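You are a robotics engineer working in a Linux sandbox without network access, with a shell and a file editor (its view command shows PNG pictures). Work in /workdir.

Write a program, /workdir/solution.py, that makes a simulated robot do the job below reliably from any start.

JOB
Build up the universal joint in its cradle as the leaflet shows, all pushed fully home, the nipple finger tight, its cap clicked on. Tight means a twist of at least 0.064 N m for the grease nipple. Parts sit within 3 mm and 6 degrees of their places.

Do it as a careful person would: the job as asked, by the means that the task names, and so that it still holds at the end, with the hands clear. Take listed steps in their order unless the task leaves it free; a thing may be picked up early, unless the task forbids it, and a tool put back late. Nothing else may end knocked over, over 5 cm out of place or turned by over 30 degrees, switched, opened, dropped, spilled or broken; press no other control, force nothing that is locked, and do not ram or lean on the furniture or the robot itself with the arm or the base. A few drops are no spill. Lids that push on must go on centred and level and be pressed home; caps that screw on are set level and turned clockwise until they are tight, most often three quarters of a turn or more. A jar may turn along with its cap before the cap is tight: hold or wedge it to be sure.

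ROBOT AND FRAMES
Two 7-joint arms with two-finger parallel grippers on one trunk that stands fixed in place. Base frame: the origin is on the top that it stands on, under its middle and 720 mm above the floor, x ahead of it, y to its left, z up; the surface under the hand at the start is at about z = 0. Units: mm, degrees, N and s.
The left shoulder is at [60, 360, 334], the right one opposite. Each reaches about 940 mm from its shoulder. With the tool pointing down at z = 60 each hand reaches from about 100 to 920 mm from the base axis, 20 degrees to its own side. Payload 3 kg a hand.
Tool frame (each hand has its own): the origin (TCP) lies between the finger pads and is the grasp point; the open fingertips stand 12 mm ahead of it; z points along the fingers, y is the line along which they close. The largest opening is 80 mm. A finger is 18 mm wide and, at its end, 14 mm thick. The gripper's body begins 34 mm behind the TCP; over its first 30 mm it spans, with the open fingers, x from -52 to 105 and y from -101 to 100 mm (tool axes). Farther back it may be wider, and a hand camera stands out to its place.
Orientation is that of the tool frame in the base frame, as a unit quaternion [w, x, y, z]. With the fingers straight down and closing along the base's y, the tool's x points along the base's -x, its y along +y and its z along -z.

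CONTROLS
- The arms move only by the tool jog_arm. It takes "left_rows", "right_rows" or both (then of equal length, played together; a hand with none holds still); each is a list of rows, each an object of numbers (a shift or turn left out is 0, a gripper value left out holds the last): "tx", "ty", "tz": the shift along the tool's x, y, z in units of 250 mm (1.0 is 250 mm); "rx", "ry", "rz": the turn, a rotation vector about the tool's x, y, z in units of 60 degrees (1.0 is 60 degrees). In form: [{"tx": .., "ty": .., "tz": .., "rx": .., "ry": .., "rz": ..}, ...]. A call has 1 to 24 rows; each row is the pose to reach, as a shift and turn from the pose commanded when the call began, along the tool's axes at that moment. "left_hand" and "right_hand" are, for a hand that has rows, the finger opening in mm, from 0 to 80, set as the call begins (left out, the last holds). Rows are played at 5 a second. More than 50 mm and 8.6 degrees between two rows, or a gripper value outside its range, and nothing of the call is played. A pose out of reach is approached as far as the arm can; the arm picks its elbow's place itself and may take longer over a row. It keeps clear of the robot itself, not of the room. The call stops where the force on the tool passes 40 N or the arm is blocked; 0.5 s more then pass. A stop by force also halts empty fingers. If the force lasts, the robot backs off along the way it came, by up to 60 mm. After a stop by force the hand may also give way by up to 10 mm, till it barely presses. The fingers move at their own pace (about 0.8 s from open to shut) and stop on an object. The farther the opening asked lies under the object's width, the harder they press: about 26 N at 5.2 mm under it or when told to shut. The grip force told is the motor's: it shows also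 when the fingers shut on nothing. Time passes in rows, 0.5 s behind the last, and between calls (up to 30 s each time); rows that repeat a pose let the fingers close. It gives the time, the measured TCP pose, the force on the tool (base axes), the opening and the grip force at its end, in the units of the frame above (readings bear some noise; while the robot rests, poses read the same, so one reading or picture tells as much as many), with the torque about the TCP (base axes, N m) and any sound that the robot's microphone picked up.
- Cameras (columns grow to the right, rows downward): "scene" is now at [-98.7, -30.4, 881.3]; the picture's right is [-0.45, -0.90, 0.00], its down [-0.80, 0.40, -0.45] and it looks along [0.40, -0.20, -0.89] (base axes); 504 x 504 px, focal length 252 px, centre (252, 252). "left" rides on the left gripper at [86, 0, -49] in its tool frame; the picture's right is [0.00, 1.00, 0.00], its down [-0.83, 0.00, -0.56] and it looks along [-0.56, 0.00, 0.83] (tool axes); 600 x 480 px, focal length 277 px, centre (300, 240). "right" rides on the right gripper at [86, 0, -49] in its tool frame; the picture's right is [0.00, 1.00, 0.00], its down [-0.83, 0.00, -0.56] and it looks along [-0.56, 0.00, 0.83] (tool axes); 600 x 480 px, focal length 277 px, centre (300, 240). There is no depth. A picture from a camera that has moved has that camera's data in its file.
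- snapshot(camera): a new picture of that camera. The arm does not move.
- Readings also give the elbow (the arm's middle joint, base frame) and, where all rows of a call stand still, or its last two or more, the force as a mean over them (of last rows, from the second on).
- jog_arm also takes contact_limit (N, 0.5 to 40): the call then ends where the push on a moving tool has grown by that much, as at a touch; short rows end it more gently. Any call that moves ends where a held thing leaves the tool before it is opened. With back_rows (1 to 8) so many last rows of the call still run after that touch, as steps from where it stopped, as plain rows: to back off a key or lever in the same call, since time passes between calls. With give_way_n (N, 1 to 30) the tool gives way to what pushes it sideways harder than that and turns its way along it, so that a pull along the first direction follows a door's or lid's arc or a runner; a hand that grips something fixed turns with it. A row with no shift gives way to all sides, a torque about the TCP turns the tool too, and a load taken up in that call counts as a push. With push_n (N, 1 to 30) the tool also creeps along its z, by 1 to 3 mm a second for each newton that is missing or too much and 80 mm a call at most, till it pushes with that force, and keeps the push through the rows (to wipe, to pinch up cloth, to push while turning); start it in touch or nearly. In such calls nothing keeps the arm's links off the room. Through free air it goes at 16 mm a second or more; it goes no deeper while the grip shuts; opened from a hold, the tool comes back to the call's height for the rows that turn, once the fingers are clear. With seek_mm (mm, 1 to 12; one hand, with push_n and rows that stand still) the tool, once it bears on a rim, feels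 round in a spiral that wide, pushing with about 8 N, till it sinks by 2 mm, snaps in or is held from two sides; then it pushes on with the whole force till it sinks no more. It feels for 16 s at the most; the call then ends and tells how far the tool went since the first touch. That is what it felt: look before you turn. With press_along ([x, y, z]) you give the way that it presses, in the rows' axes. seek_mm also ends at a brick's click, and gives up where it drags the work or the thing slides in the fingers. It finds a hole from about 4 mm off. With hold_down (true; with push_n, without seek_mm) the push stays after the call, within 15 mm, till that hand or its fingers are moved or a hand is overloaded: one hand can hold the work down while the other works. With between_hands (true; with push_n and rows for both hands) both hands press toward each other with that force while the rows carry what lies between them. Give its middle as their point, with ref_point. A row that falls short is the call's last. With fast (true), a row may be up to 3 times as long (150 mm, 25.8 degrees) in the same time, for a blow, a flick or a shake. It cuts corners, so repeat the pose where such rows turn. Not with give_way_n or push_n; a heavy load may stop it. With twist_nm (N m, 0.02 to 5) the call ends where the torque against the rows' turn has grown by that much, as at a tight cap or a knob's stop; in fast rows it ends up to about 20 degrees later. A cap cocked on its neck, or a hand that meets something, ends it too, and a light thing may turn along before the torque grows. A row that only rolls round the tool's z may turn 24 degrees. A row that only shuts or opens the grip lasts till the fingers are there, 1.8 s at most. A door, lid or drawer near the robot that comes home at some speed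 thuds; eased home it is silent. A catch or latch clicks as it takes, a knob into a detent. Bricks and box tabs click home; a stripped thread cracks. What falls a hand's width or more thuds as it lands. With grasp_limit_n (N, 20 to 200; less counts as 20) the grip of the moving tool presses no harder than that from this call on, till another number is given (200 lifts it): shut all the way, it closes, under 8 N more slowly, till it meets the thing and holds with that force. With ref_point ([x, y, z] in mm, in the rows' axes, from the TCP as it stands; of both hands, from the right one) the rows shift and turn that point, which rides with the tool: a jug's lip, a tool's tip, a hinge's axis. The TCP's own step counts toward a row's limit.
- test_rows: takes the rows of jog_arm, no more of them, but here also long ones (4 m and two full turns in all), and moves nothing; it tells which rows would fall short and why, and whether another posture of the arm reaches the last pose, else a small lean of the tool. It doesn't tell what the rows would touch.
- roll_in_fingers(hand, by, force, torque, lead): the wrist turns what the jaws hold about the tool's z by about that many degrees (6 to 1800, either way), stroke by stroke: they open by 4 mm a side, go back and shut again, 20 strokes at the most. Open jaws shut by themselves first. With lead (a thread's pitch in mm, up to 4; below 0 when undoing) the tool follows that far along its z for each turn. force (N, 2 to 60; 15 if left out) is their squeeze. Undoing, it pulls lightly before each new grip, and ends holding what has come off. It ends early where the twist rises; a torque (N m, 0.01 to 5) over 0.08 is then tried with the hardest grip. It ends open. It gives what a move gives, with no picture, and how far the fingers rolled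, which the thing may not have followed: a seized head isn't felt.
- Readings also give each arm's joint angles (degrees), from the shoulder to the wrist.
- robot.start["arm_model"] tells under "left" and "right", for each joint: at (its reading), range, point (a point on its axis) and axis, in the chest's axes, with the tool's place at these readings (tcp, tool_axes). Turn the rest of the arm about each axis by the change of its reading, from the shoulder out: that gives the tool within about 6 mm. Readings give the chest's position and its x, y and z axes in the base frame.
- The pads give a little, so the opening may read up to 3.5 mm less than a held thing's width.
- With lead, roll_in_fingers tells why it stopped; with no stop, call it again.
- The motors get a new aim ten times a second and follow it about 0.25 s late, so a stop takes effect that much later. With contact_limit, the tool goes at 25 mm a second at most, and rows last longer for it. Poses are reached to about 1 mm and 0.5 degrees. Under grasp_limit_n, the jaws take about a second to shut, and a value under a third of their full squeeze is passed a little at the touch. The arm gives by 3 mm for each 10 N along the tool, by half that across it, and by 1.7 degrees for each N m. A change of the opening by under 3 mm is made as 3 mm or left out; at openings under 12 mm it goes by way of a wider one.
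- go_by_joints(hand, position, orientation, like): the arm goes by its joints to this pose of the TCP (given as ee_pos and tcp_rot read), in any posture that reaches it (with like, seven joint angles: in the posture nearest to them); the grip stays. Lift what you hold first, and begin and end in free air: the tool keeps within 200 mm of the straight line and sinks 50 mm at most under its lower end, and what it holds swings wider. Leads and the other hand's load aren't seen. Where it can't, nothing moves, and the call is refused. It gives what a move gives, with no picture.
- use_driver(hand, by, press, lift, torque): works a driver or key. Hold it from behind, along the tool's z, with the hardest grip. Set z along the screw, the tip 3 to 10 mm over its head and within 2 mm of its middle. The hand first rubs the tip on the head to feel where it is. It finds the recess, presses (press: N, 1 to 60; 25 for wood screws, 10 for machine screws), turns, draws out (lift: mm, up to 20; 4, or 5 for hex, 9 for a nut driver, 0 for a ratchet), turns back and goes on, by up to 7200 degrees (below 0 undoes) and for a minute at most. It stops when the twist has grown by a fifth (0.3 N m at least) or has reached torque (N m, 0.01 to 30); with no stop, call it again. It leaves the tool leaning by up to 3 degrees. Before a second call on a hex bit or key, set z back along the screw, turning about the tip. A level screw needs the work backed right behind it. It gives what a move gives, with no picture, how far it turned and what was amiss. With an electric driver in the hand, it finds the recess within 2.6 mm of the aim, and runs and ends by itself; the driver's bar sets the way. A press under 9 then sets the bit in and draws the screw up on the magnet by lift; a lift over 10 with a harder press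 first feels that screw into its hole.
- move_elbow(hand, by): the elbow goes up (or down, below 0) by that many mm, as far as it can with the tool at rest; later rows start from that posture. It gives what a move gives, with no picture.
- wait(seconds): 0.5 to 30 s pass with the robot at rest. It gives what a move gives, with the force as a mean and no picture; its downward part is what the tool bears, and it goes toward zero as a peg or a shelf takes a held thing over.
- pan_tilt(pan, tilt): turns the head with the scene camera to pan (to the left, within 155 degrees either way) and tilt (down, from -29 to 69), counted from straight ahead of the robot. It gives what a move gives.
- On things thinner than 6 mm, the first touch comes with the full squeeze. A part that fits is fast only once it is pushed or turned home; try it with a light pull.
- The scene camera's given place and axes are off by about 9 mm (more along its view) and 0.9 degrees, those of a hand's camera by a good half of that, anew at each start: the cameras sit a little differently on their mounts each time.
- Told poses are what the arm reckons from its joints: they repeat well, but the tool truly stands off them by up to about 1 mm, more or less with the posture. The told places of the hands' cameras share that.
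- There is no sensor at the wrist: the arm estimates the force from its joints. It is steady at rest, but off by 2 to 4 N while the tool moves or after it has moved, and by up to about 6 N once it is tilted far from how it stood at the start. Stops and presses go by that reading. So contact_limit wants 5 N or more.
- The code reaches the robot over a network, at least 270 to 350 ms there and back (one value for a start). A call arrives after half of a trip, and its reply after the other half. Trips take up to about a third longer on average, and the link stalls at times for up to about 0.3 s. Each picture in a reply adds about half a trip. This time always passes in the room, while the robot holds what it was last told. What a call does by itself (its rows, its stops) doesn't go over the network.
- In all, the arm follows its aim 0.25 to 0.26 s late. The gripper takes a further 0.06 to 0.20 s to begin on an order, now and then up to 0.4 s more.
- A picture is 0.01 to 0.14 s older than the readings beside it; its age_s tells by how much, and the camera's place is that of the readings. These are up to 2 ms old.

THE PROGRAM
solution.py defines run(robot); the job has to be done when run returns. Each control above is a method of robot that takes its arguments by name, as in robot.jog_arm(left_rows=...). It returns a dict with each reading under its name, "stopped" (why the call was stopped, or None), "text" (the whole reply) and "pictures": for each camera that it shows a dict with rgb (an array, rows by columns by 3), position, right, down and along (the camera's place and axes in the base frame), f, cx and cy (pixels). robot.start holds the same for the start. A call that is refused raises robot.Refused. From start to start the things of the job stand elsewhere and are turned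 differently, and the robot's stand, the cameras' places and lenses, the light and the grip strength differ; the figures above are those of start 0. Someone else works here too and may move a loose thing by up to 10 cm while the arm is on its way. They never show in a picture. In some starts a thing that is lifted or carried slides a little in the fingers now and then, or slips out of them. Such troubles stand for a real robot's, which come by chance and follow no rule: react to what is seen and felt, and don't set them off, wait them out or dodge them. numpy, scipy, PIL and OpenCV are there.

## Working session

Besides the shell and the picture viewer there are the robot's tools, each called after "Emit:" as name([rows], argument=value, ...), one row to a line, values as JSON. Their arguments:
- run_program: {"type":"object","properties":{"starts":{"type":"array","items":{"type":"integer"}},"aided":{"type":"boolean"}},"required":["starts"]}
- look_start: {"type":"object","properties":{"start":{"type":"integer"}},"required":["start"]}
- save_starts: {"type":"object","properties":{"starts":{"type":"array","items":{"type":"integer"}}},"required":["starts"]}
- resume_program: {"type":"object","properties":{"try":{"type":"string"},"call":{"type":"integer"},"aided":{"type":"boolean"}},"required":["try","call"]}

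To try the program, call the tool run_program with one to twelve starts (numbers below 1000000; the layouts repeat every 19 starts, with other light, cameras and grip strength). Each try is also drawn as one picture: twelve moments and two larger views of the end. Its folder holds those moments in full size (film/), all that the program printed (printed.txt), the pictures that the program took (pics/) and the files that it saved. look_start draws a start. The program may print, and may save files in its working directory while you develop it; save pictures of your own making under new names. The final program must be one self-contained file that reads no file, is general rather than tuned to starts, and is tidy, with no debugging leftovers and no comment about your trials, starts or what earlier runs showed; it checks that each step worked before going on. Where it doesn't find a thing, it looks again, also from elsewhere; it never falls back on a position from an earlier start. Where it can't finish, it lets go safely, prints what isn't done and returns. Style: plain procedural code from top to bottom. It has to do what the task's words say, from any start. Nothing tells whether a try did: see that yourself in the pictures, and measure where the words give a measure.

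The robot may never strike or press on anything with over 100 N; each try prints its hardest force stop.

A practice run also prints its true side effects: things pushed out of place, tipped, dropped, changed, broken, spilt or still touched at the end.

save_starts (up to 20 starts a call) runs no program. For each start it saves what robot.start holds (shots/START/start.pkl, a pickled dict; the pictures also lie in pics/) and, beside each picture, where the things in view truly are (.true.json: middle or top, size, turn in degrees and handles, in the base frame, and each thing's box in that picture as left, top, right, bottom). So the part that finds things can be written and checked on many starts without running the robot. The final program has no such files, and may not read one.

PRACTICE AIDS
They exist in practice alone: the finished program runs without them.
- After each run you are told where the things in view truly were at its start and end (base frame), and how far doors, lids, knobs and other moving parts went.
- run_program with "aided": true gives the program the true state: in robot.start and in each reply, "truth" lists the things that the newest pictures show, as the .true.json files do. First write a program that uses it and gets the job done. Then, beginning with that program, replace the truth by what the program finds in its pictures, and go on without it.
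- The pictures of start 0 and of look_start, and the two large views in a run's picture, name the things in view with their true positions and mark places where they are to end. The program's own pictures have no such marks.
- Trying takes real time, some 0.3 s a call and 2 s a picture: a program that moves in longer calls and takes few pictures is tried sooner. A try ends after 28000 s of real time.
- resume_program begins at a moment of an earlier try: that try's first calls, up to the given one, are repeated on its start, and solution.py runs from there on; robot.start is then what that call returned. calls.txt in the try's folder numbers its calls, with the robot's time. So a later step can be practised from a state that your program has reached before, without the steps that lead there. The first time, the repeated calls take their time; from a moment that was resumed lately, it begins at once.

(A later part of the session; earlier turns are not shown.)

```bash
cd /workdir; cat src/60_finding* src/65_measuring*
```

```text
# ---------------------------------------------------------------- finding the kit

def spot_kit(view):
    """A rough pose of the kit, from the blue foot of its cradle and its row of red seals; None if they do not show."""
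    spots = grid((500, 800, 0), 6) + [550, 0, BOARD_THICKNESS - BOARD_TOP]
    foot = spots[:, None] + Z * (BOARD_TOP + 6)
    blue = tint(view, "blue", foot + circle(28, 8)).mean(axis=1) - tint(view, "blue", foot + circle(58, 8)).mean(axis=1)
    best = np.argsort(-blue)[:300]
    turns = about(Z, np.arange(0, 360, 1.5))
    seals = np.array(HOLDERS["seal"]) + Z * 7
    row = np.vstack([seals, (seals[1:] + seals[:-1]) / 2])
    red = tint(view, "red", spots[best, None, None] + row @ turns.transpose(0, 2, 1))
    stripes = np.sort(red[..., :4])[..., 1:].mean(axis=-1) - red[..., 4:].mean(axis=-1)
    score = stripes + np.minimum(blue[best, None], 0.12) * 2
    spot, yaw = np.unravel_index(score.argmax(), score.shape)
    print('spot_kit', spots[best[spot]], yaw * 1.5, blue[best[spot]], stripes[spot, yaw])  # DEV
    if blue[best[spot]] > 0.05 and stripes[spot, yaw] > 0.12:
        return spots[best[spot]], turns[yaw]
    return None


def look_from_above(robot, hands, targets, openings=itertools.repeat(None)):
    """Pictures of (point, distance) targets, all taken with the tool turned the same, handy way."""
    options = []
    for hand, yaw, pitch, lean in itertools.product(hands, range(0, 360, 30), (10, 34, 52), (-25, 0, 25)):
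        axes = about(Z, yaw) @ DOWN @ about(X, lean) @ about(Y, pitch)
        eye, sight = compose((np.zeros(3), axes), STATE["mount"][hand])
        stroke = [(point - sight @ [0, -0.08 * distance, distance] - eye, axes) for point, distance in targets]
        bonus = angle_between(axes[:, 2], -Z) / 150 - angle_between(sight[:, 2], -Z) / 120
        options += [(merit + bonus, *rest) for merit, *rest in ranked(hand, [stroke[:1] + stroke], [80])]
    hand, stroke = begin_best(robot, options)
    views = []
    for pose, opening in zip(stroke[1:] if hand else [], openings):
        if pose is not stroke[0] or opening is not None:
            move(robot, hand, (pose, 25), (pose, 25), (pose, 25), opening=opening)
        views.append(take_view(robot, hand))
    return views


def fit_mount(views, cross_views, reaches):
    """Corrects where a camera sits on its hand, from its pictures of the fingers and of the cross."""
    hand, cross = views[0]["camera"], STATE["cross"]
    shift, axes = compose(inverse(NOMINAL_MOUNT), STATE["mount"][hand])
    change = np.r_[shift, turn_vector(axes), np.zeros(6)]
    spread = np.array([6, 6, 6, 0.4, 0.4, 0.4, 9, 9, 5, 0.1, 0.1, 5])

    def adopt(trial):
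        STATE["mount"][hand], STATE["cross"] = nudged(NOMINAL_MOUNT, trial[:6]), nudged(cross, trial[6:])

    for reach in reaches:
        fingers = [(view, finger_outline(view)[0], find_edges(view, *finger_outline(view), reach)) for view in views]
        crosses = []
        for view in cross_views:
            view.pop("clear", None)
            points, tangents = outline(view, moved(CROSS_TUBES, STATE["cross"]), cross_cover())
            crosses.append((view, place(inverse(STATE["cross"]), points), find_edges(view, points, tangents, reach)))

        def residuals(trial):
            adopt(trial)
            errors = [misfit(view, points, edges) for view, points, edges in fingers]
            errors += [misfit(view, place(STATE["cross"], local), edges) for view, local, edges in crosses]
            return np.r_[softened(np.concatenate(errors), reach / 4), trial / spread]

        change = least_squares(residuals, change, max_nfev=8).x
        adopt(change)
    print('   mount', hand, change.round(2))  # DEV


def search_cross(view, span):
    """Looks for the cross up to this far from where it was thought to be."""
    turned = [spun(STATE["cross"], yaw) for yaw in sorted(range(-span // 4, span // 4 + 1, 3), key=abs)]
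    STATE["cross"] = search_pose(view, cross_model() + CRADLE_TUBES, turned, grid((span, span, 0), 3), blur=2.0)


def calibrate(robot, hand):
    """Measures the camera's place on the hand, and the pose of the cross. Gives an overview, or None if it fails."""
    centre, own_side = STATE["cross"][0], -Y @ MIRROR[hand]
    targets = [(centre + own_side * 70, 350), (centre, 250), (centre + X * 45, 200), (centre - own_side * 35, 185)]
    views = look_from_above(robot, [hand], targets, (80, 55, 20, 70))
    if not views:
        return None
    STATE["mount"][hand] = NOMINAL_MOUNT
    shifts, scores = grid((15, 15, 15), 1.5), 0
    for view in views:
        points, tangents = finger_outline(view)
        scores = scores + edge_scores(view, points - (shifts @ view["tool"][1].T)[:, None], tangents, 1.5)
    STATE["mount"][hand] = shifted(NOMINAL_MOUNT, shifts[scores.argmax()])
    fit_mount(views, [], (5, 3))
    search_cross(views[1], 60)
    fit_mount(views, views, (6, 4, 2.5, 1.5))
    # Each arm is a little off in its own way, so the kit is put halfway between what the two have measured.
    STATE["kit"] = (STATE["cross"][0] + (STATE["cross"][0] if hand == "right" else centre)) / 2, STATE["cross"][1]
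    supports = [support(view, moved(CROSS_TUBES, STATE["cross"]), cross_cover()) for view in views]
    print('   calibrated', hand, STATE["cross"][0].round(2), turn_vector(STATE["cross"][1]).round(2), np.round(supports, 2))  # DEV
    return views[0] if min(supports) > 0.4 else None


def find_kit(robot):
    """Finds the kit with the head's camera and measures it with those of both hands. Gives their overviews."""
    for pan in (None, 0, -35, 35, -15):
        if pan is None:
            view = view_of("scene", robot.start["pictures"]["scene"])
        else:
            STATE["readings"] = robot.pan_tilt(pan=pan, tilt=60)
            view = take_view(robot, "scene")
        STATE["kit"] = STATE["cross"] = spot_kit(view)
        if STATE["kit"] is not None:
            overviews = list(itertools.takewhile(bool, (calibrate(robot, hand) for hand in HANDS[::-1])))
            if len(overviews) == len(HANDS):
                return overviews
    return []


def spot_cap(view):
    """Small yellow spots on and round the board that no known part explains, as (score, pose), the best first."""
    spots = place(STATE["kit"], grid((300, 400, 0), 2.5) + [20, 0, BOARD_TOP + HALF["cap"]])
    spots = spots[off_board(spots) < 130]
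    spots[off_board(spots) > 0, 2] -= BOARD_THICKNESS
    eye, axes = camera_of(view)
    inside, outside = (tint(view, "yellow", spots[:, None] + circle(radius, 8) @ axes.T) for radius in (3.5, 14))
    scores = (np.sort(inside)[:, 2] - np.sort(outside)[:, -2]) * in_sight(view, project(view, spots))
    known = [(centre, axis, half + 4, radius + 4, 0) for centre, axis, half, radius in obstacles()]
    found = []
    for k in np.argsort(-scores)[:400]:
        if scores[k] > 0.03 and all(length(spots[k] - pose[0]) > 20 for _, pose in found):
            found.append((scores[k], (spots[k], np.eye(3))))
    print('   spot_cap', [(round(float(score), 3), pose[0].round().tolist(), bool(hidden(pose[0][None], eye, known)[0])) for score, pose in found[:6]])  # DEV
    return [(score, pose) for score, pose in found if not hidden(pose[0][None], eye, known)[0]]

# ---------------------------------------------------------------- measuring close up

def measure_cross(view):
    """Corrects the pose of the cross, and of the kit with it. Tells whether the cross was seen."""
    tubes, cover, before = cross_model(), cross_cover(), STATE["cross"]
    level = np.r_[before[0][:2], STATE["kit"][0][2]], about(Z, turn_vector(before[1])[2])
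    pose = search_pose(view, tubes, [level], grid((5, 5, 1), 1), cover)
    pose = fit_pose([view], tubes, pose, np.array([3, 3, 0.5, 0.1, 0.1, 2]), cover, (4, 2.5, 2, 1.5))
    share = support(view, moved(tubes, pose), cover)
    print(f'   cross v{view.get("n")}', pose[0].round(2), turn_vector(pose[1]).round(2), round(share, 2))  # DEV
    shown(view, moved(tubes, pose), cover)  # DEV
    if share > 0.4:
        STATE["kit"], STATE["cross"] = shifted(STATE["kit"], (pose[0] - before[0]) * [1, 1, 0]), pose
    return share > 0.4


def measure_kit(views):
    """Corrects how the board is turned, from the parts that wait in their holders."""
    waiting = moved(tubes_of(parts_on("kit")), inverse(STATE["kit"]))
    turned = [spun(STATE["kit"], yaw) for yaw in sorted(np.arange(-6, 6.1, 0.5), key=abs)]
    pose = search_pose(views[0], waiting + CRADLE_TUBES, turned, grid((2, 2, 0), 1), reluctance=0.01)
    STATE["kit"] = fit_pose(views, waiting + CRADLE_TUBES, pose, np.array([1, 1, 0.01, 0.01, 0.01, 0.5]), (), (2.5, 1.5))
    print('   kit', STATE["kit"][0].round(2), turn_vector(STATE["kit"][1]).round(2), [round(support(view, moved(waiting, STATE["kit"])), 2) for view in views if waiting])  # DEV
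    shown(views[0], moved(waiting + CRADLE_TUBES, STATE["kit"]))  # DEV


def measure_resting(view, part):
    """Corrects the pose of a part that waits to be picked up. Tells whether it was seen."""
    tubes, before = PART_TUBES[part["kind"]], pose_of(part)
    cover = tubes_of(others(parts_on("kit"), [part])) + holder_tubes()
    pose = search_pose(view, tubes, [before], grid((10, 10, 0), 0.8), cover, reluctance=0.01)
    model = moved(tubes, (np.zeros(3), pose[1]))
    centre, axes = fit_pose([view], model, (pose[0], np.eye(3)), np.array([2, 2, 0.3, 1, 1, 2]), cover, (2.5, 1.5))
    pose = centre, axes @ pose[1]
    share = support(view, moved(tubes, pose), cover)
    print(f'   resting v{view.get("n")}', part["kind"], pose[0].round(2), (pose[0] - before[0]).round(2), pose[1][:, 2].round(2), round(share, 2))  # DEV
    shown(view, moved(tubes, pose), cover)  # DEV
    if share > 0.4:
        note_pose(part, "kit", pose)
    return share > 0.4


def holder_tubes():
    stands = [(np.array(centre) - Z * 12, Z, 7, 14, 0) for centre in HOLDERS["nipple"]]
    return moved(stands, STATE["kit"])


def measure_held_ring(view, part):
    """A held ring is seen edge-on. Its far end stands out; its near end is only used once it is known to have slid."""
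    centre, axes = part["pose"]
    model = moved(PART_TUBES[part["kind"]][:1], (np.zeros(3), axes))
    expected = compose(view["tool"], (centre, np.eye(3)))
    near_end = moved([((12, 0, -8), Y, 9, 13, 0)], view["tool"])
    shifts = grid((8, 0, 9), 0.5)
    for likely in (length(shifts) == 0, abs(shifts[:, 0]) < 1.2 + 0.35 * shifts[:, 2], length(shifts) < 9):
        pose = search_pose(view, model, [expected], shifts[likely] @ view["tool"][1].T, reluctance=0.01)
        pose = fit_pose([view], model, pose, np.array([0.5, 0.01, 0.5, 0.01, 0.01, 0.01]), near_end, (2.5, 1.5))
        end = outline(view, moved(model, pose), near_end)[0]
        inside, outside = (tint(view, COLOUR[part["kind"]], end + (pose[0] - end) * by) for by in (0.05, -0.05))
        share = support(view, moved(model, pose), near_end)
        print(f'   held v{view.get("n")}', part["kind"], likely.sum(), compose(inverse(expected), pose)[0].round(2), round(share, 2), np.round([inside.mean(), outside.mean()], 2))  # DEV
        if share > 0.6 and np.median(inside - outside) > 0.04:
            shown(view, moved(model, pose))  # DEV
            part["pose"] = place(inverse(view["tool"]), pose[0]), axes
            return True
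    return False


def measure_held(view, part, cover=()):
    """Corrects the pose of a part in the fingers, where it may have slid or swung. Tells whether it was seen."""
    if part["kind"] in RINGS:
        return measure_held_ring(view, part)
    centre, axes = part["pose"]
    model = moved(PART_TUBES[part["kind"]], (np.zeros(3), axes))
    expected = compose(view["tool"], (centre, np.eye(3)))
    tilted = [(expected[0], expected[1] @ about(Y, tilt)) for tilt in sorted(range(-20, 21, 5), key=abs)]
    pose = search_pose(view, model, tilted, grid((8, 0, 8), 0.7) @ view["tool"][1].T, cover, reluctance=0.02)
    slid = length(pose[0] - expected[0]) > 2.5 or length(turn_vector(pose[1] @ expected[1].T)) > 6
    spread = np.array([1.5, 0.2, 1.5 if slid else 0.5, 0.5, 3 if slid else 1, 0.5])
    pose = fit_pose([view], model, pose, spread, cover, (2.5, 1.5), pose if slid else expected)
    share = support(view, moved(model, pose), cover)
    print(f'   held v{view.get("n")}', part["kind"], compose(inverse(expected), pose)[0].round(2), turn_vector(expected[1].T @ pose[1]).round(1), 'SLID' if slid else '', round(share, 2))  # DEV
    shown(view, moved(model, pose), cover)  # DEV
    if share > 0.35:
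        part["pose"] = compose(inverse(view["tool"]), (pose[0], pose[1] @ axes))
    return share > 0.35


def seat(axis, distance):
    """The pose of a part that sits this far out along an axis of the cross."""
    return compose(STATE["cross"], (axis * distance, upright(axis)))


def distance_out(pose, axis):
    return place(inverse(STATE["cross"]), pose[0]) @ axis


def measure_seated(view, part, low, high):
    """Corrects how far out on its seat a part sits, between these bounds. Tells whether it was seen there."""
    tubes, axis = PART_TUBES[part["kind"]], part["seat"]
    cover = moved(CROSS_TUBES + CROSS_BODY, STATE["cross"]) + tubes_of(others(parts_on("cross"), [part]))
    middle = seat(axis, (low + high) / 2)
    pose = search_pose(view, tubes, [middle], grid((0, 0, (high - low) / 2), 0.5) @ middle[1].T, cover)
    pose = fit_pose([view], tubes, pose, np.array([0.2, 0.2, 2, 1, 1, 0.1]), cover, (2.5, 1.5))
    share = support(view, moved(tubes, pose), cover)
    print(f'   seated v{view.get("n")}', part["kind"], axis, round(distance_out(pose, axis), 2), 'tilt', round(angle_between(pose[1][:, 2], middle[1][:, 2]), 1), round(share, 2))  # DEV
    shown(view, moved(tubes, pose), cover)  # DEV
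    if share > 0.35:
        note_pose(part, "cross", seat(axis, distance_out(pose, axis)))
    return share > 0.35
```

```bash
cd /workdir; cat src/70_grips*
```

```text
# ---------------------------------------------------------------- ways to hold and to push a part
# A grip is a tool pose in the frame of the part.

SIDE_ON = np.column_stack([Z, Y, -X])
OPENING = {"dust ring": 18.0, "seal": 18.0, "cup": 50.0, "nipple": 28.0, "cap": 26.0}
RELEASE = {"dust ring": 12.0, "seal": 12.0, "cup": 47.0, "nipple": 25.0, "cap": 24.0}
PUSH_OPENING = {"dust ring": 26.0, "seal": 26.0, "cup": 20.0, "cap": 0.0}

# How far from the middle of the cross a part is still clear of its seat, from where on it stays when let go,
# and how far in the hand takes it.
CLEAR = {"dust ring": 71.0, "seal": 71.0, "cup": 82.0, "nipple": 35.0, "cap": 47.0}
ENGAGED = {"dust ring": 58.7, "seal": 58.7, "cup": 66.0, "nipple": 29.0, "cap": 37.0}
TAKEN_TO = {"dust ring": 54.0, "seal": 57.3, "cup": 53.0, "nipple": 25.5, "cap": 28.0}

FAIR_MERIT = 0.2


def both_ways(grips):
    return [spun(grip, angle) for grip in grips for angle in (0, 180)]


def tip_depth(tilt):
    """How far the lowest corner of the fingertips lies under the TCP when the tool leans."""
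    return FINGERTIP * np.cos(np.radians(tilt)) + PAD_HALF_WIDTH * abs(np.sin(np.radians(tilt)))


def from_the_end(tip_height, tilts):
    """Grips from the outer end of a part, with the lowest corner of the fingertips at a height along it."""
    return both_ways((Z * (tip_height + tip_depth(tilt)), about(Y, tilt - 90) @ SIDE_ON) for tilt in tilts)


def grips_for(kind):
    """Rings are pinched by their wall, at one side; cups are held across, nipple and cap from above."""
    if kind in RINGS:
        return [compose(grip, (-X * 21.6, np.eye(3))) for grip in both_ways([spun((X * 5, SIDE_ON), 90)])]
    if kind == "cup":
        return both_ways((X * (tip_depth(tilt) - 9), about(Y, tilt) @ SIDE_ON) for tilt in range(-40, 41, 10))
    if kind == "nipple":
        return from_the_end(-3.5, [0, 15, 30, 45])
    return [compose(grip, (X * aside, np.eye(3))) for grip in from_the_end(-5, [0, 15, 30]) for aside in (0, -4, 4)]


def pushes_for(kind):
    """Tool poses that touch a part's outer face: astride the journal, or with the fingertips on the cap."""
    if kind == "cap":
        return from_the_end(HALF[kind], [0, 15, 30])
    return both_ways([(X * 3.5 + Z * (HALF[kind] + PAD_HALF_WIDTH), SIDE_ON)])


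def from_above(pose, grip, step):
    """The angles by which a grip may be turned round a part so that the hand still comes from above."""
    return [angle for angle in np.arange(0, 360, step) if compose(spun(pose, angle), grip)[1][2, 2] < -0.55]


def pick_strokes(part, grip):
    """Strokes that come down on a part and take it up, or off the journal on which it hangs."""
    pose, kind = pose_of(part), part["kind"]
    if part["on"] == "cross":
        strokes = seat_strokes(part["seat"], grip, CLEAR[kind], distance_out(pose, part["seat"]))
        return [stroke[::-1] for stroke in strokes]
    strokes = []
    for angle in from_above(pose, grip, {"nipple": 60, "cap": 30, "cup": 7.5}.get(kind, 15)):
        # A hand that leans sideways takes a cup higher up, to keep its lower finger off the frame.
        rise = min(13.5 * abs(np.sin(np.radians(angle))), 3.5) if kind == "cup" else 0
        grasp = compose(spun(pose, angle), shifted(grip, X * rise))
        strokes.append([backed(grasp, 60), grasp, shifted(grasp, Z * 20), shifted(grasp, Z * 110)])
    return strokes


def seat_strokes(axis, grip, outer, inner):
    """Strokes that come down beside a seat and then go in along it."""
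    strokes = []
    for angle in from_above(seat(axis, 0), grip, 30 if axis[2] else 15):
        start, end = (compose(spun(seat(axis, distance), angle), grip) for distance in (outer, inner))
        strokes.append([backed(start, 40), start, end, backed(end, 60)])
    return strokes


def place_options(hand, part, axis, grip):
    kind = part["kind"]
    strokes = seat_strokes(axis, grip, CLEAR[kind], max(TAKEN_TO[kind], HOME[kind]))
    without = [part] + [fitted for fitted in parts_on("cross") if fitted["kind"] == "nipple"]
    return ranked(hand, strokes, [RELEASE[kind], WIDTH[kind]], without)


def ways_to_pick(part):
    """For each hand and grip that can pick a part up, the options to do so."""
    kind, ways = part["kind"], {}
    for hand, (number, grip) in itertools.product(HANDS, enumerate(grips_for(kind))):
        options = ranked(hand, pick_strokes(part, grip), [OPENING[kind], WIDTH[kind]], [part])
        if options:
            ways[hand, number] = options[:10]
    return ways


def ways_to_place(part, axis, holds):
    """For each of these hands and grips, the options to put a part on a seat."""
    grips = grips_for(part["kind"])
    return {(hand, number): place_options(hand, part, axis, grips[number])[:10] for hand, number in holds}


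def carries(picking, placing):
    """The options to pick a part up, each rated together with the best way to put it down afterwards."""
    return [(max(min(merit, put[0]) + (merit + put[0]) / 5 - effort(posture, put[3]) for put in placing[hold]),
             hand, stroke, posture)
            for hold in picking if placing[hold] for merit, hand, stroke, posture in picking[hold]]


def best_merit(options):
    return max([option[0] for option in options], default=-2)


def seats_for(part):
    """The goal of a part, and then the free journals on which it could change hands or grips."""
    taken = [fitted["seat"] for fitted in others(parts_on("cross"), [part]) if fitted["kind"] == part["kind"]]
    free = [axis for axis in JOURNALS if all(axis @ other < 1 for other in taken + [part["goal"]])]
    return [part["goal"]] + ([] if part["goal"][2] else free)


def plan_carry(part):
    """The seat to take a part to, and the options to pick it up for that: straight to its goal if that is fair."""
    picking, plans = ways_to_pick(part), []
    for axis in seats_for(part)[:1 if part["on"] == "cross" else None]:
        plans.append((axis, carries(picking, ways_to_place(part, axis, picking))))
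        if best_merit(plans[-1][1]) > FAIR_MERIT:
            break
    return max(plans, key=lambda plan: best_merit(plan[1]) - 0.15 * (plan is not plans[0]))


def share_out(parts):
    """These parts in the order of the journals that get them, so that the hardest carry is the easiest."""
    picking = [ways_to_pick(part) for part in parts]
    placing = [ways_to_place(parts[0], axis, set().union(*picking)) for axis in JOURNALS]
    table = np.array([[best_merit(carries(picks, puts)) for puts in placing] for picks in picking])
    print('   share', parts[0]["kind"], '\n', table.round(2))  # DEV
    table[:, 0] = np.maximum(table[:, 0], np.minimum(table[:, 1:].max(axis=1), FAIR_MERIT))
    orders = itertools.permutations(range(len(parts)))
    return [parts[k] for k in max(orders, key=lambda order: sorted(table[order, range(len(parts))].round(2)))]
```

```bash
cd /workdir; cat src/80_steps*
```

```text
# ---------------------------------------------------------------- the steps

def withdraw(robot, hand, opening=None):
    """Backs the tool out along its fingers, first opening them if asked."""
    here = aimed_pose(hand)
    waiting = [] if opening is None else [(here, 1)] * 4
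    move(robot, hand, *waiting, (backed(here, 22), 8), (backed(here, 60), 20), opening=opening)


def come_down(robot, hand, goal, opening, tolerance):
    """Lines the tool up over a goal and lowers it there. Tells whether nothing was in the way."""
    above = backed(goal, min(30, length(goal[0] - aimed_pose(hand)[0])))
    if not move(robot, hand, (above, 5), (backed(goal, 6), 5), (goal, 2), opening=opening, contact_limit=8):
        withdraw(robot, hand)
        return False
    settle(robot, hand, tolerance)
    return True


def pick_up(robot, part):
    """Takes a part from where it rests or hangs, in a grip that suits its next seat."""
    kind = part["kind"]
    axis, options = plan_carry(part)
    hand, stroke = begin_best(robot, options)
    if hand is None:
        return
    stroke = [compose(inverse(pose_of(part)), pose) for pose in stroke]
    view = take_view(robot, hand)
    if not (check_seat(view, part) if part["on"] == "cross" else measure_resting(view, part)):
        part["on"] = None
        return
    _, grasp, free, away = (compose(pose_of(part), pose) for pose in stroke)
    if not come_down(robot, hand, grasp, OPENING[kind], 0.9 if kind in RINGS else 1.4):
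        return
    if abs(set_fingers(robot, hand, 0) - WIDTH[kind] + 1) > 2.5:
        withdraw(robot, hand, OPENING[kind])
        return
    if part["on"] == "kit":
        part["rest"] = part["pose"]
    note_pose(part, hand, pose_of(part))
    part.update(pose=(part["pose"][0] * [1, 0, 1], part["pose"][1]), seat=axis, home=False)
    move(robot, hand, (free, 7), (away, 23))


def seating_pose(part, distance):
    """The tool pose, turned as little as can be, that puts a held part on the line of its seat."""
    centre, axes = seat(part["seat"], distance)
    tool = aimed_pose(part["on"])[1]
    tool = swing(tool @ part["pose"][1][:, 2], axes[:, 2]) @ tool
    return centre - tool @ part["pose"][0], tool


def put_on(robot, part):
    """Takes a held part to its seat, slides or presses it on and lets go."""
    hand, kind = part["on"], part["kind"]
    for axis in [part["seat"]] + seats_for(part)[1:]:
        if part["on"] == hand and begin_best(robot, place_options(hand, part, axis, inverse(part["pose"])))[0]:
            break
    else:
        put_back(robot, part)
        return
    part["seat"] = axis
    view = take_view(robot, hand)
    measure_held(view, part)
    if not measure_cross(view):
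        find_cross_again(robot, [hand])
        return
    if not come_down(robot, hand, seating_pose(part, CLEAR[kind]), None, 1.2) or part["on"] != hand:
        return
    view = take_view(robot, hand)
    measure_cross(view)
    measure_held(view, part, moved(cross_model() + CROSS_BODY, STATE["cross"]))
    STATE["heard"] = ""
    step = max(0.9, (CLEAR[kind] - TAKEN_TO[kind]) / 20)
    start, end = seating_pose(part, CLEAR[kind]), seating_pose(part, TAKEN_TO[kind])
    move(robot, hand, (start, 2), (end, step), contact_limit=16 if kind == "cap" else 8)
    if part["on"] != hand:
        withdraw(robot, hand, RELEASE[kind])
        return
    distance = distance_out(pose_of(part), axis)
    print('   taken to', distance.round(2), STATE["heard"])  # DEV
    if distance > ENGAGED[kind]:
        move(robot, hand, (start, 4))
        withdraw(robot, hand)
        part["misses"] += 1
        if part["misses"] % 2 == 0:
            put_back(robot, part)
        return
    note_pose(part, "cross", seat(axis, distance))
    part["fast"] = "snap" in STATE["heard"]
    withdraw(robot, hand, RELEASE[kind])
    check_seat(take_view(robot, hand), part)


def at_goal(part):
    return part["on"] == "cross" and np.array_equal(part["seat"], part["goal"])


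def check_seat(view, part, span=5):
    """Measures how far out a part sits, and notes whether it is home. Tells whether it was seen."""
    kind = part["kind"]
    measure_cross(view)
    expected = distance_out(pose_of(part), part["seat"])
    seen = measure_seated(view, part, max(expected - span, HOME[kind] - 1.5), max(expected, HOME[kind]) + span)
    part["home"] = (seen and distance_out(pose_of(part), part["seat"]) < HOME[kind] + 1.3
                    and at_goal(part) and (part["fast"] or not part["seat"][2]))
    if not seen:
        part["on"] = None
    return seen


def line_up_push(robot, kind, axis, outer, inner, opening, without):
    """Brings the fingers down in front of a seat. Gives the hand and its pose in the frame of the seat."""
    strokes = [stroke for push in pushes_for(kind) for stroke in seat_strokes(axis, push, outer, inner)]
    hand, stroke = begin_best(robot, [option for hand in HANDS for option in ranked(hand, strokes, [opening], without)])
    if hand is not None:
        push = compose(inverse(seat(axis, outer)), stroke[1])
        if not measure_cross(take_view(robot, hand)):
            find_cross_again(robot, HANDS)
        elif come_down(robot, hand, compose(seat(axis, outer), push), opening, 1.2):
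            return hand, push
    return None, None


def push_home(robot, part):
    """Pushes a part that hangs on its seat as far as it goes."""
    kind, axis = part["kind"], part["seat"]
    outer = max(distance_out(pose_of(part), axis) + 6, 0 if axis[2] else JOURNAL_END - 4)
    hand, push = line_up_push(robot, kind, axis, outer, HOME[kind], PUSH_OPENING[kind], [part])
    if hand is None:
        return
    near, end = (compose(seat(axis, HOME[kind] + by), push) for by in (2, -7 if kind == "cap" else -2.3))
    move(robot, hand, (near, 2), (end, 0.8), contact_limit=18 if kind == "cap" else 8)
    distance = distance_out(compose(tool_pose(hand), inverse(push)), axis)
    print('   pushed to', distance.round(2), reading(hand, "wrist_force"))  # DEV
    note_pose(part, "cross", seat(axis, distance))
    part["fast"] = True
    clear = compose(seat(axis, distance + 4), push)
    move(robot, hand, (clear, 3), (backed(clear, 22), 8), (backed(clear, 60), 20))
    check_seat(take_view(robot, hand), part)


def slide_kit(robot, axis, by):
    """Slides the kit away from the end of a journal, with open fingers that bear on the two journals across it."""
    touch = JOURNAL_RADIUS - HALF["seal"]
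    for _ in range(3):
        hand, push = line_up_push(robot, "seal", axis, touch + 6, touch + 1, 76, [])
        if hand is not None:
            move(robot, hand, (compose(seat(axis, touch - by), push), 3), contact_limit=32)
            distance = distance_out(compose(tool_pose(hand), inverse(push)), axis)
            clear = compose(seat(axis, distance + 6), push)
            move(robot, hand, (clear, 3), (backed(clear, 60), 15))
            for name in ("kit", "cross"):
                STATE[name] = compose(STATE[name], (axis * (distance + 2 - touch), np.eye(3)))
            find_cross_again(robot, HANDS)
            return


def make_room(robot):
    """Slides the kit by less than 5 cm if it stands so near the base of an arm that a journal is hard to reach."""
    centre, axes = STATE["cross"]
    facing = min(JOURNALS, key=lambda axis: axes[0] @ axis)
    part = STATE["parts"][0]
    if all(best_merit(place_options(hand, part, facing, grip)) < 0.5 for hand in HANDS for grip in grips_for("seal")):
        slide_kit(robot, facing, 44)
        slide_kit(robot, max(JOURNALS, key=lambda axis: centre[1] * axes[1] @ axis), 25)


def screw_in(robot, part):
    """Turns the nipple, which stands in its hole, until it is finger tight."""
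    distance = distance_out(pose_of(part), Z)
    strokes = seat_strokes(Z, grips_for("nipple")[0], distance + 15, distance)
    strokes = [stroke[:3] + [spun(stroke[2], angle) for angle in (-50, 0, 50, 0)] + stroke[3:] for stroke in strokes]
    hand, stroke = begin_best(robot, [option for hand in HANDS
                                      for option in ranked(hand, strokes, [OPENING["nipple"]], [part])])
    if hand is None:
        return
    grip = compose(inverse(seat(Z, distance)), stroke[2])
    if not (check_seat(take_view(robot, hand), part)
            and come_down(robot, hand, compose(pose_of(part), grip), OPENING["nipple"], 0.8)):
        return
    take_view(robot, hand)  # DEV
    for _ in range(4):
        reply = robot.roll_in_fingers(hand=hand, by=720, force=15, torque=0.1, lead=1.5)
        note_reply(hand, reply)
        debug('roll', hand, reply)  # DEV
        if reply["stopped"]:
            break
    part["fast"] = "torque asked" in str(reply["stopped"])
    note_pose(part, "cross", seat(Z, distance_out(compose(tool_pose(hand), inverse(grip)), Z)))
    withdraw(robot, hand)
    check_seat(take_view(robot, hand), part)


def find_cross_again(robot, hands):
    """Looks for the cross from higher up, in case the kit has been moved. Gives the picture, or None."""
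    before = STATE["cross"]
    for view in look_from_above(robot, hands, [(before[0], 300)]):
        search_cross(view, 120)
        STATE["cross"] = fit_pose([view], cross_model(), STATE["cross"], np.array([5, 5, 0.3, 0.1, 0.1, 4]), cross_cover())
        if support(view, moved(cross_model(), STATE["cross"]), cross_cover()) > 0.4:
            STATE["kit"] = compose(STATE["cross"], compose(inverse(before), STATE["kit"]))
            measure_kit([view])
            return view
        STATE["cross"] = before
    return None


def search_part(robot, part):
    view = find_cross_again(robot, HANDS)
    if view and part["kind"] == "cap":
        for _, pose in spot_cap(view)[:1]:
            note_pose(part, "kit", pose)
            return True
    return False


def put_back(robot, part):
    """Sets a held part down where it was picked up."""
    hand, kind = part["on"], part["kind"]
    if hand not in HANDS:
        return
    strokes = pick_strokes(dict(part, on="kit", pose=part["rest"]), inverse(part["pose"]))
    stroke = begin_best(robot, ranked(hand, [stroke[:2] for stroke in strokes], [RELEASE[kind]]))[1]
    if stroke:
        move(robot, hand, (stroke[1], 3), contact_limit=8)
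        part.update(on="kit", pose=part["rest"])
        withdraw(robot, hand, RELEASE[kind])


def install(robot, part):
    """Brings a part home on its seat from wherever it is. Tells whether that worked."""
    STATE["tried"] = []
    for _ in range(14):
        print('STEP', part["kind"], part["goal"], part["seat"], part["on"], STATE["readings"]["t"], 'calls', CALLS[0])  # DEV
        if part["on"] is None:
            if not search_part(robot, part):
                return False
        elif part["on"] in HANDS:
            put_on(robot, part)
        elif not at_goal(part):
            pick_up(robot, part)
        elif part["kind"] == "nipple":
            screw_in(robot, part)
        else:
            push_home(robot, part)
        if part["home"]:
            return True
    return False


def inspect(robot):
    """Looks at the whole cross, and measures the outermost part on each journal."""
    outermost = {tuple(part["seat"]): part for part in parts_on("cross") if not part["seat"][2]}
    for view in look_from_above(robot, HANDS, [(STATE["cross"][0], 190)]):
        for part in outermost.values():
            check_seat(view, part, 25)


def finish(robot, parts):
    """Works on these parts until a look at the cross shows that they are all home. Gives one that is not, or None."""
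    for _ in range(4):
        for part in parts:
            if not part["home"] and not install(robot, part):
                return part
        inspect(robot)
        if all(part["home"] for part in parts):
            break
    return next((part for part in parts if not part["home"]), None)
```

```bash
cd /workdir; cat src/90_run* src/dev_helpers*; cat dev/mock.py dev/x_short.py
```

```text
def take_stock(start):
    STATE.update(readings=start, aim={}, heard="", tried=[], parts=list_parts())
    STATE["mount"] = {"scene": (np.zeros(3), np.eye(3)), "left": NOMINAL_MOUNT, "right": NOMINAL_MOUNT}
    STATE["shoulder"], STATE["told offset"] = {}, {}
    for hand in HANDS:
        STATE["shoulder"][hand] = np.add(start["chest position"], start["arm_model"][hand]["point"][0])
        told_tool = compose(told_camera(start["pictures"][hand]), inverse(NOMINAL_MOUNT))
        STATE["told offset"][hand] = told_tool[0] - reading(hand, "ee_pos")


def build_joint(robot):
    """Does the steps of the leaflet in their order. Gives what could not be done, or None."""
    overviews = find_kit(robot)
    if not overviews:
        return "the kit was not found, so nothing is fitted"
    measure_kit(overviews)
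    spots = [spot for view in overviews for spot in spot_cap(view)]
    if spots:
        note_pose(STATE["parts"][-1], "kit", max(spots, key=lambda spot: spot[0])[1])
    make_room(robot)
    due = []
    for kind in HOME:
        parts = [part for part in STATE["parts"] if part["kind"] == kind]
        for part, axis in zip(share_out(parts), JOURNALS) if len(parts) > 1 else [(parts[0], Z)]:
            part["goal"] = axis
            due.append(part)
        due = dev_filter(due)  # DEV
        failed = finish(robot, due)
        if failed:
            return f"a {failed['kind']} could not be fitted, and the steps after it are left undone"
    return None


def run(robot):
    robot = Counted(robot)  # DEV
    take_stock(robot.start)
    undone = build_joint(robot)
    for part in parts_on(*HANDS):
        put_back(robot, part)
    for hand in HANDS:
        park(robot, hand)
    print(f"Not finished: {undone}." if undone else "The universal joint is built up.")
    print('END', STATE["readings"]["t"], 'calls', CALLS[0])  # DEV
import pickle, time  # DEV
STD=('stopped','text','t','chest position','chest axes','head pan, tilt','truth','pictures','taken','stops so far')  # DEV
VERBOSE=[1]  # DEV
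def debug(tag,hand,r,aim=None,joints=None):  # DEV
    ex={k:v for k,v in r.items() if k not in STD and not k.startswith('left_') and not k.startswith('right_') and 'joints allow' not in k and not k.startswith('stopped in')}  # DEV
    e='' if aim is None else (tool_pose(hand)[0]-aim[0]).round(1).tolist()+[round(float(length(turn_vector(tool_pose(hand)[1]@aim[1].T))),1)]  # DEV
    if VERBOSE[0] or ex or r['stopped']:  # DEV
        print('  ',tag,hand[0],r['t'],r[hand+'_ee_pos'],'e',e,'F',r[hand+'_wrist_force'],'op',r[hand+'_opening'],r[hand+'_grip_force'],'J',[round(v) for v in r[hand+'_joint angles']],'' if joints is None else int(abs(np.array(r[hand+'_joint angles'])-joints).max()),ex or '',(r['stopped'] or '')[:70])  # DEV
def snap(robot,h,name):  # DEV
    r=robot.snapshot(camera=h)  # DEV
    pickle.dump((r['pictures'][h],{k:v for k,v in STATE['readings'].items() if k!='pictures'},r.get('truth')),open(name+'.pkl','wb'))  # DEV
    return r  # DEV
def near(r,p,d=30):  # DEV
    return [(t['name'],t['centre'],t['yaw'],t['tilt']) for t in r.get('truth') or [] if np.linalg.norm(np.array(t['centre'])-p)<d]  # DEV
KEPT=[0]  # DEV
def keep(view):  # DEV
    KEPT[0]+=1; view['n']=KEPT[0]  # DEV
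    v={k:x for k,x in view.items()}; v['image']=np.clip(view['image']+.5,0,255).astype(np.uint8)  # DEV
    st={k:x for k,x in STATE.items() if k!='readings'}; st['readings']={k:x for k,x in STATE['readings'].items() if k not in ('pictures','truth')}  # DEV
    pickle.dump((v,st),open(f'v{KEPT[0]:03d}.pkl','wb'))  # DEV
def shown(view,tubes,cover=()):  # DEV
    P=outline(view,tubes,cover)[0]  # DEV
    if 'n' in view and len(P):  # DEV
        with open('marks.pkl','ab') as f: pickle.dump((view['n'],project(view,P)),f)  # DEV
CALLS=[0]  # DEV
class Counted:  # DEV
    def __init__(s,r): s.r=r; s.start=r.start; s.Refused=r.Refused  # DEV
    def __getattr__(s,n):  # DEV
        def f(**k):  # DEV
            CALLS[0]+=1; return getattr(s.r,n)(**k)  # DEV
        return f  # DEV
def dev_filter(due): return due  # DEV
# mock.py dx dy [capx capy] : runs the planning with a kinematic stand-in and no pictures
import sys,pickle,glob,time,os
for f in sorted(glob.glob('/workdir/src/[0-8]*.py'))+['/workdir/src/dev_helpers.py','/workdir/src/90_run.py']: exec(compile(open(f).read(),f,'exec'))
np.set_printoptions(precision=2,suppress=True,linewidth=200)
A=[float(a) for a in sys.argv[1:] if a!='v']; VERBOSE[0]='v' in sys.argv
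KIT=(np.array([280.+A[0],-186.2+A[1],94.2]),np.eye(3)); CAP=np.array(A[2:4] or [67,-38.])
class Mock:
    class Refused(Exception): pass
    def __init__(s):
        s.start=pickle.load(open('/workdir/shots/0/start.pkl','rb')); s.t=0; s.cpu=time.process_time(); s.think=0; s.hold=0
        s.q={h:np.array(s.start[h+'_joint angles']) for h in HANDS}; s.op={h:80. for h in HANDS}; s.cmd={}
    def reply(s,dt,**k):
        c=time.process_time()-s.cpu; s.think+=c; s.t+=dt+c
        if parts_on(*HANDS): s.hold+=dt+c
        r={'t':round(s.t,1),'stopped':None,'text':'',**k}
        for h in HANDS:
            p,R=s.cmd.get(h) or tool_at(h,s.q[h]); x,y,z,w=Rotation.from_matrix(R).as_quat()
            r.update({h+'_ee_pos':p.round(1).tolist(),h+'_tcp_rot':[w,x,y,z],h+'_opening':s.op[h],h+'_grip_force':0,h+'_wrist_force':[0,0,0],h+'_joint angles':s.q[h].tolist()})
        s.cpu=time.process_time(); return r
    def go_by_joints(s,hand,position,orientation,like):
        d=abs(np.array(like)-s.q[hand]).max(); s.q[hand]=np.array(like); s.cmd[hand]=None; return s.reply(1.2+d/45)
    def test_rows(s,**k): s.t+=.35; return {'text':'ok'}
    def jog_arm(s,**k):
        t0=time.process_time()
        h='left' if 'left_rows' in k else 'right'; rows=k[h+'_rows']; assert 1<=len(rows)<=24
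        base=s.cmd.get(h) or tool_at(h,s.q[h]); last=base; dt=.9
        for r in rows:
            p=compose(base,(np.array([r['tx'],r['ty'],r['tz']])*250,turn(np.array([r['rx'],r['ry'],r['rz']])*60)))
            d=length(p[0]-last[0]); assert d<=50 and length(turn_vector(p[1]@last[1].T))<=8.6; last=p
            dt+=max(.2,d/25 if 'contact_limit' in k else 0)
        Q=postures(h,last)
        if len(Q): s.q[h]=Q[length(Q-s.q[h]).argmin()]
        else: print('OUT OF REACH',last[0])
        s.cmd[h]=last; o=k.get(h+'_hand'); extra={}
        if o is not None:
            near=[p for p in parts_on('kit','cross') if length(pose_of(p)[0]-last[0])<30 and not p['home']]
            s.op[h]=max(o,WIDTH[near[0]['kind']]-.7) if near else o
        if k.get('contact_limit')==16: extra['heard']='snap'
        s.cpu+=time.process_time()-t0
        return s.reply(dt,**extra)
    def roll_in_fingers(s,hand,**k):
        s.cmd[hand]=shifted(s.cmd[hand],-Z*2.5); return s.reply(90,stopped='torque asked')
R=Mock()
def take_view(robot,camera): R.t+=.5; PICS[0]+=1; return {'camera':camera}
PICS=[0]
def find_kit(robot):
    STATE['kit']=STATE['cross']=KIT; STATE['level']=94.2
    for hand in HANDS[::-1]:
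        centre, own_side = STATE["cross"][0], -Y @ MIRROR[hand]
        targets = [(centre + own_side * 70, 350), (centre, 250), (centre + X * 45, 200), (centre - own_side * 35, 185)]
        assert look_from_above(robot, [hand], targets, (80, 55, 20, 70))
    return [1]
def spot_cap(v):
    p=KIT[0]+np.r_[CAP,BOARD_TOP+7]; p[2]-=15*(off_board(p)>0); return [(1,(p,np.eye(3)))]
def measure_cross(v): return True
def measure_kit(v): pass
def find_cross_again(robot,hands): return look_from_above(robot, hands, [(STATE['cross'][0], 300)])[0]
def measure_resting(v,p): return True
def measure_held(v,p,c=()): return True
def measure_seated(v,p,lo,hi):
    note_pose(p,'cross',seat(p['seat'],max(distance_out(pose_of(p),p['seat']),HOME[p['kind']]))); return True
run(R); print('think',R.think,'hold',R.hold,'pics',PICS[0])
def dev_filter(due): return [p for p in due if p["goal"][0] < -0.5 or p["goal"][2]]
```

```bash
cd /workdir; nproc; (python3 dev/mock.py 0 -150 0 79 > /tmp/m1.txt 2>&1 &  python3 dev/mock.py 0 -100 60 26 > /tmp/m2.txt 2>&1 & python3 dev/mock.py 50 0 -149 -131 > /tmp/m3.txt 2>&1 & wait); for f in /tmp/m1.txt /tmp/m2.txt /tmp/m3.txt; do echo == $f; grep -v "^STEP" $f | cut -c1-110 | awk '/begin/{printf "%s:%s ", $2,$4; next}{print}' ; done
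```

```text
2
== /tmp/m1.txt
right:0.96 left:0.94 left:0.87 left:0.96 left:0.87 left:0.96    share dust ring 
 [[0.66 1.24 1.27 1.22]
 [0.65 1.24 1.27 1.22]
 [0.65 1.12 1.14 1.13]
 [0.64 1.26 1.25 1.2 ]]
left:0.65 left:0.52    taken to 54.0 
left:0.89    pushed to 31.2 [0. 0. 0.]
left:1.26 left:0.96    taken to 54.0 
left:0.96    pushed to 31.2 [0. 0. 0.]
left:1.14 left:0.94    taken to 54.0 
left:0.95    pushed to 31.2 [0. 0. 0.]
left:1.22 left:0.92    taken to 54.0 
left:0.76    pushed to 31.2 [0. 0. 0.]
left:0.96    share seal 
 [[0.66 1.23 1.26 1.23]
 [0.66 1.24 1.25 1.22]
 [0.66 1.25 1.24 1.22]
 [0.65 1.25 1.24 1.21]]
left:0.66 left:0.52    taken to 57.3 
left:0.89    pushed to 36.7 [0. 0. 0.]
left:1.25 left:0.96    taken to 57.3 
left:0.96    pushed to 36.7 [0. 0. 0.]
left:1.25 left:0.94    taken to 57.3 
left:0.95    pushed to 36.7 [0. 0. 0.]
left:1.23 left:0.92    taken to 57.3 
left:0.75    pushed to 36.7 [0. 0. 0.]
left:0.96    share cup 
 [[-0.66  1.    1.08  0.85]
 [-2.    0.93  1.04  0.8 ]
 [-0.8   0.8   0.79  0.76]
 [-0.81 -0.04 -0.06 -0.07]]
right:-0.07 right:0.69    taken to 53.0 
left:1.12 left:0.86    taken to 53.0 
right:0.74 right:0.67    taken to 53.0 
right:1.04 right:0.77    taken to 53.0 
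right:0.84 right:0.65    taken to 53.0 
right:0.96 right:0.89 right:0.69    taken to 25.5 
left:0.96    roll l 779.7 [322.0, -313.2, 125.7] e  F [0, 0, 0] op 28.0 0 J [69, 44, 0, 83, 0, 53, 38]   torque asked
left:0.92 Not finished: a cap could not be fitted, and the steps after it are left undone.
END 797.9 calls 288
think 39.04824298199996 hold 199.94672685612977 pics 91
== /tmp/m2.txt
right:0.97 left:0.93 left:0.94 left:0.97 left:0.89 left:0.97    share dust ring 
 [[1.14 1.24 1.3  1.24]
 [1.13 1.25 1.29 1.23]
 [1.04 1.12 1.15 1.13]
 [1.13 1.27 1.28 1.23]]
left:1.14 left:0.93    taken to 54.0 
left:0.96    pushed to 31.2 [0. 0. 0.]
left:1.27 left:0.97    taken to 54.0 
left:0.97    pushed to 31.2 [0. 0. 0.]
left:1.15 left:0.95    taken to 54.0 
left:0.96    pushed to 31.2 [0. 0. 0.]
left:1.23 left:0.94    taken to 54.0 
left:0.95    pushed to 31.2 [0. 0. 0.]
left:0.92    share seal 
 [[1.15 1.24 1.29 1.25]
 [1.14 1.25 1.28 1.24]
 [1.13 1.26 1.27 1.24]
 [1.13 1.26 1.27 1.23]]
left:1.15 left:0.93    taken to 57.3 
left:0.96    pushed to 36.7 [0. 0. 0.]
left:1.26 left:0.97    taken to 57.3 
left:0.97    pushed to 36.7 [0. 0. 0.]
left:1.28 left:0.95    taken to 57.3 
left:0.96    pushed to 36.7 [0. 0. 0.]
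left:1.24 left:0.94    taken to 57.3 
left:0.95    pushed to 36.7 [0. 0. 0.]
left:0.92    share cup 
 [[-0.03  0.99  1.09  0.82]
 [-2.    0.94  1.02  0.79]
 [-0.13  0.57  0.57  0.55]
 [ 0.88  1.04  1.07  0.98]]
left:0.88 left:0.79    taken to 53.0 
right:0.57 right:0.72    taken to 53.0 
right:1.02 right:0.78    taken to 53.0 
right:0.80 right:0.63    taken to 53.0 
right:0.97 right:0.94 right:0.69    taken to 25.5 
left:0.96    roll l 725.9 [322.0, -263.2, 125.7] e  F [0, 0, 0] op 28.0 0 J [69, 36, -2, 97, 2, 46, 36]   torque asked
left:0.92 Not finished: a cap could not be fitted, and the steps after it are left undone.
END 742.5 calls 259
think 35.863477728999975 hold 186.3385994591384 pics 87
== /tmp/m3.txt
right:0.98 left:0.95    share dust ring 
 [[1.13 1.26 1.33 1.27]
 [1.13 1.26 1.32 1.26]
 [1.06 1.11 1.15 1.15]
 [1.11 1.28 1.31 1.25]]
left:1.12 left:0.90    taken to 54.0 
left:0.97    pushed to 31.2 [0. 0. 0.]
left:1.28 left:0.98    taken to 54.0 
left:0.98    pushed to 31.2 [0. 0. 0.]
left:1.33 left:0.97    taken to 54.0 
left:0.96    pushed to 31.2 [0. 0. 0.]
left:1.13 left:0.96    taken to 54.0 
left:0.96    pushed to 31.2 [0. 0. 0.]
left:0.93    share seal 
 [[1.14 1.25 1.31 1.27]
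 [1.13 1.26 1.31 1.27]
 [1.12 1.27 1.3  1.26]
 [1.04 1.17 1.21 1.14]]
left:1.13 left:0.90    taken to 57.3 
left:0.97    pushed to 36.7 [0. 0. 0.]
left:1.27 left:0.98    taken to 57.3 
left:0.98    pushed to 36.7 [0. 0. 0.]
left:1.16 left:0.97    taken to 57.3 
left:0.96    pushed to 36.7 [0. 0. 0.]
left:1.27 left:0.96    taken to 57.3 
left:0.96    pushed to 36.7 [0. 0. 0.]
left:0.93    share cup 
 [[0.57 1.03 1.06 0.81]
 [0.44 1.   1.04 0.8 ]
 [0.71 0.81 0.84 0.76]
 [1.1  1.22 1.26 1.15]]
left:1.10 left:0.97    taken to 53.0 
right:1.00 right:0.77    taken to 53.0 
left:1.10 left:0.96    taken to 53.0 
left:1.05 left:0.83    taken to 53.0 
left:0.97 left:1.12 left:0.88    taken to 25.5 
left:0.96    roll l 686.8 [330.0, -186.2, 125.7] e  F [0, 0, 0] op 28.0 0 J [49, 27, 16, 114, -11, 40, -139]   torque as
left:0.97 Not finished: a cap could not be fitted, and the steps after it are left undone.
END 720.9 calls 241
think 52.778139962999994 hold 182.29255063461295 pics 83
```

```bash
cd /workdir; tail -22 /tmp/m2.txt; cat dev/t_c3.py; cat dev/fake.py
```

```text
   taken to 25.5 
STEP nipple [0. 0. 1.] [0. 0. 1.] cross 620.0 calls 244
   begin left merit 0.96 at [ 322.  -263.2  143.2] z [-0.  0. -1.] x [-0.87  0.5   0.  ]
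   roll l 725.9 [322.0, -263.2, 125.7] e  F [0, 0, 0] op 28.0 0 J [69, 36, -2, 97, 2, 46, 36]   torque asked
   begin left merit 0.92 at [ 372.5 -234.1  195.3] z [-0.48 -0.28 -0.83] x [-0.72 -0.41  0.56]
STEP cap [0. 0. 1.] None kit 731.2 calls 256
STEP cap [0. 0. 1.] None kit 731.2 calls 256
STEP cap [0. 0. 1.] None kit 731.2 calls 256
STEP cap [0. 0. 1.] None kit 731.2 calls 256
STEP cap [0. 0. 1.] None kit 731.2 calls 256
STEP cap [0. 0. 1.] None kit 731.2 calls 256
STEP cap [0. 0. 1.] None kit 731.2 calls 256
STEP cap [0. 0. 1.] None kit 731.2 calls 256
STEP cap [0. 0. 1.] None kit 731.2 calls 256
STEP cap [0. 0. 1.] None kit 731.2 calls 256
STEP cap [0. 0. 1.] None kit 731.2 calls 256
STEP cap [0. 0. 1.] None kit 731.2 calls 256
STEP cap [0. 0. 1.] None kit 731.2 calls 256
STEP cap [0. 0. 1.] None kit 731.2 calls 256
Not finished: a cap could not be fitted, and the steps after it are left undone.
END 742.5 calls 259
think 35.863477728999975 hold 186.3385994591384 pics 87
exec(open('/workdir/dev/dv.py').read())
def cell(s, hand, openings, without):
    g=grasp_gap(s,openings,obstacles(without))
    if g<=0: return '    x    '
    w=ways_to_play(hand,s)
    if not w:
        gs=[robot_gap(hand,link_frames(hand,Q),PARKED[other_hand(hand)]).max() if len(Q) else -99 for Q in (postures(hand,p) for p in s)]
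        return ' (%4d)  '%min(gs)
    return '%4.1f/%2d  '%(w[0][0],g)
for a in sys.argv[1:]:
    fake_state(*map(float,a.split(','))); print(a)
    for kind in RINGS:
        for hand in HANDS:
            for g in grips_for(kind):
                row=[]
                for sp in range(-75,76,15):
                    a,b=(compose(spun(seat(-X,dd),sp),g) for dd in (CLEAR[kind],TAKEN_TO[kind]))
                    row.append(cell([backed(a,40),a,b,backed(b,60)],hand,[12,5],[]))
                print(kind[:4],hand[0],''.join(row))
def fake_state(dx=0,dy=0,start=None):
    kit=(np.array([280.+dx,-186.2+dy,94.2]),np.eye(3))
    STATE.update(shoulder={'left':np.array([60,360,334.]),'right':np.array([60,-360,334.])},aim={},kit=kit,cross=kit,parts=list_parts())
    STATE['readings']=start or {'left_joint angles':PARKED['left'],'right_joint angles':PARKED['right'],'left_opening':20,'right_opening':20}
```

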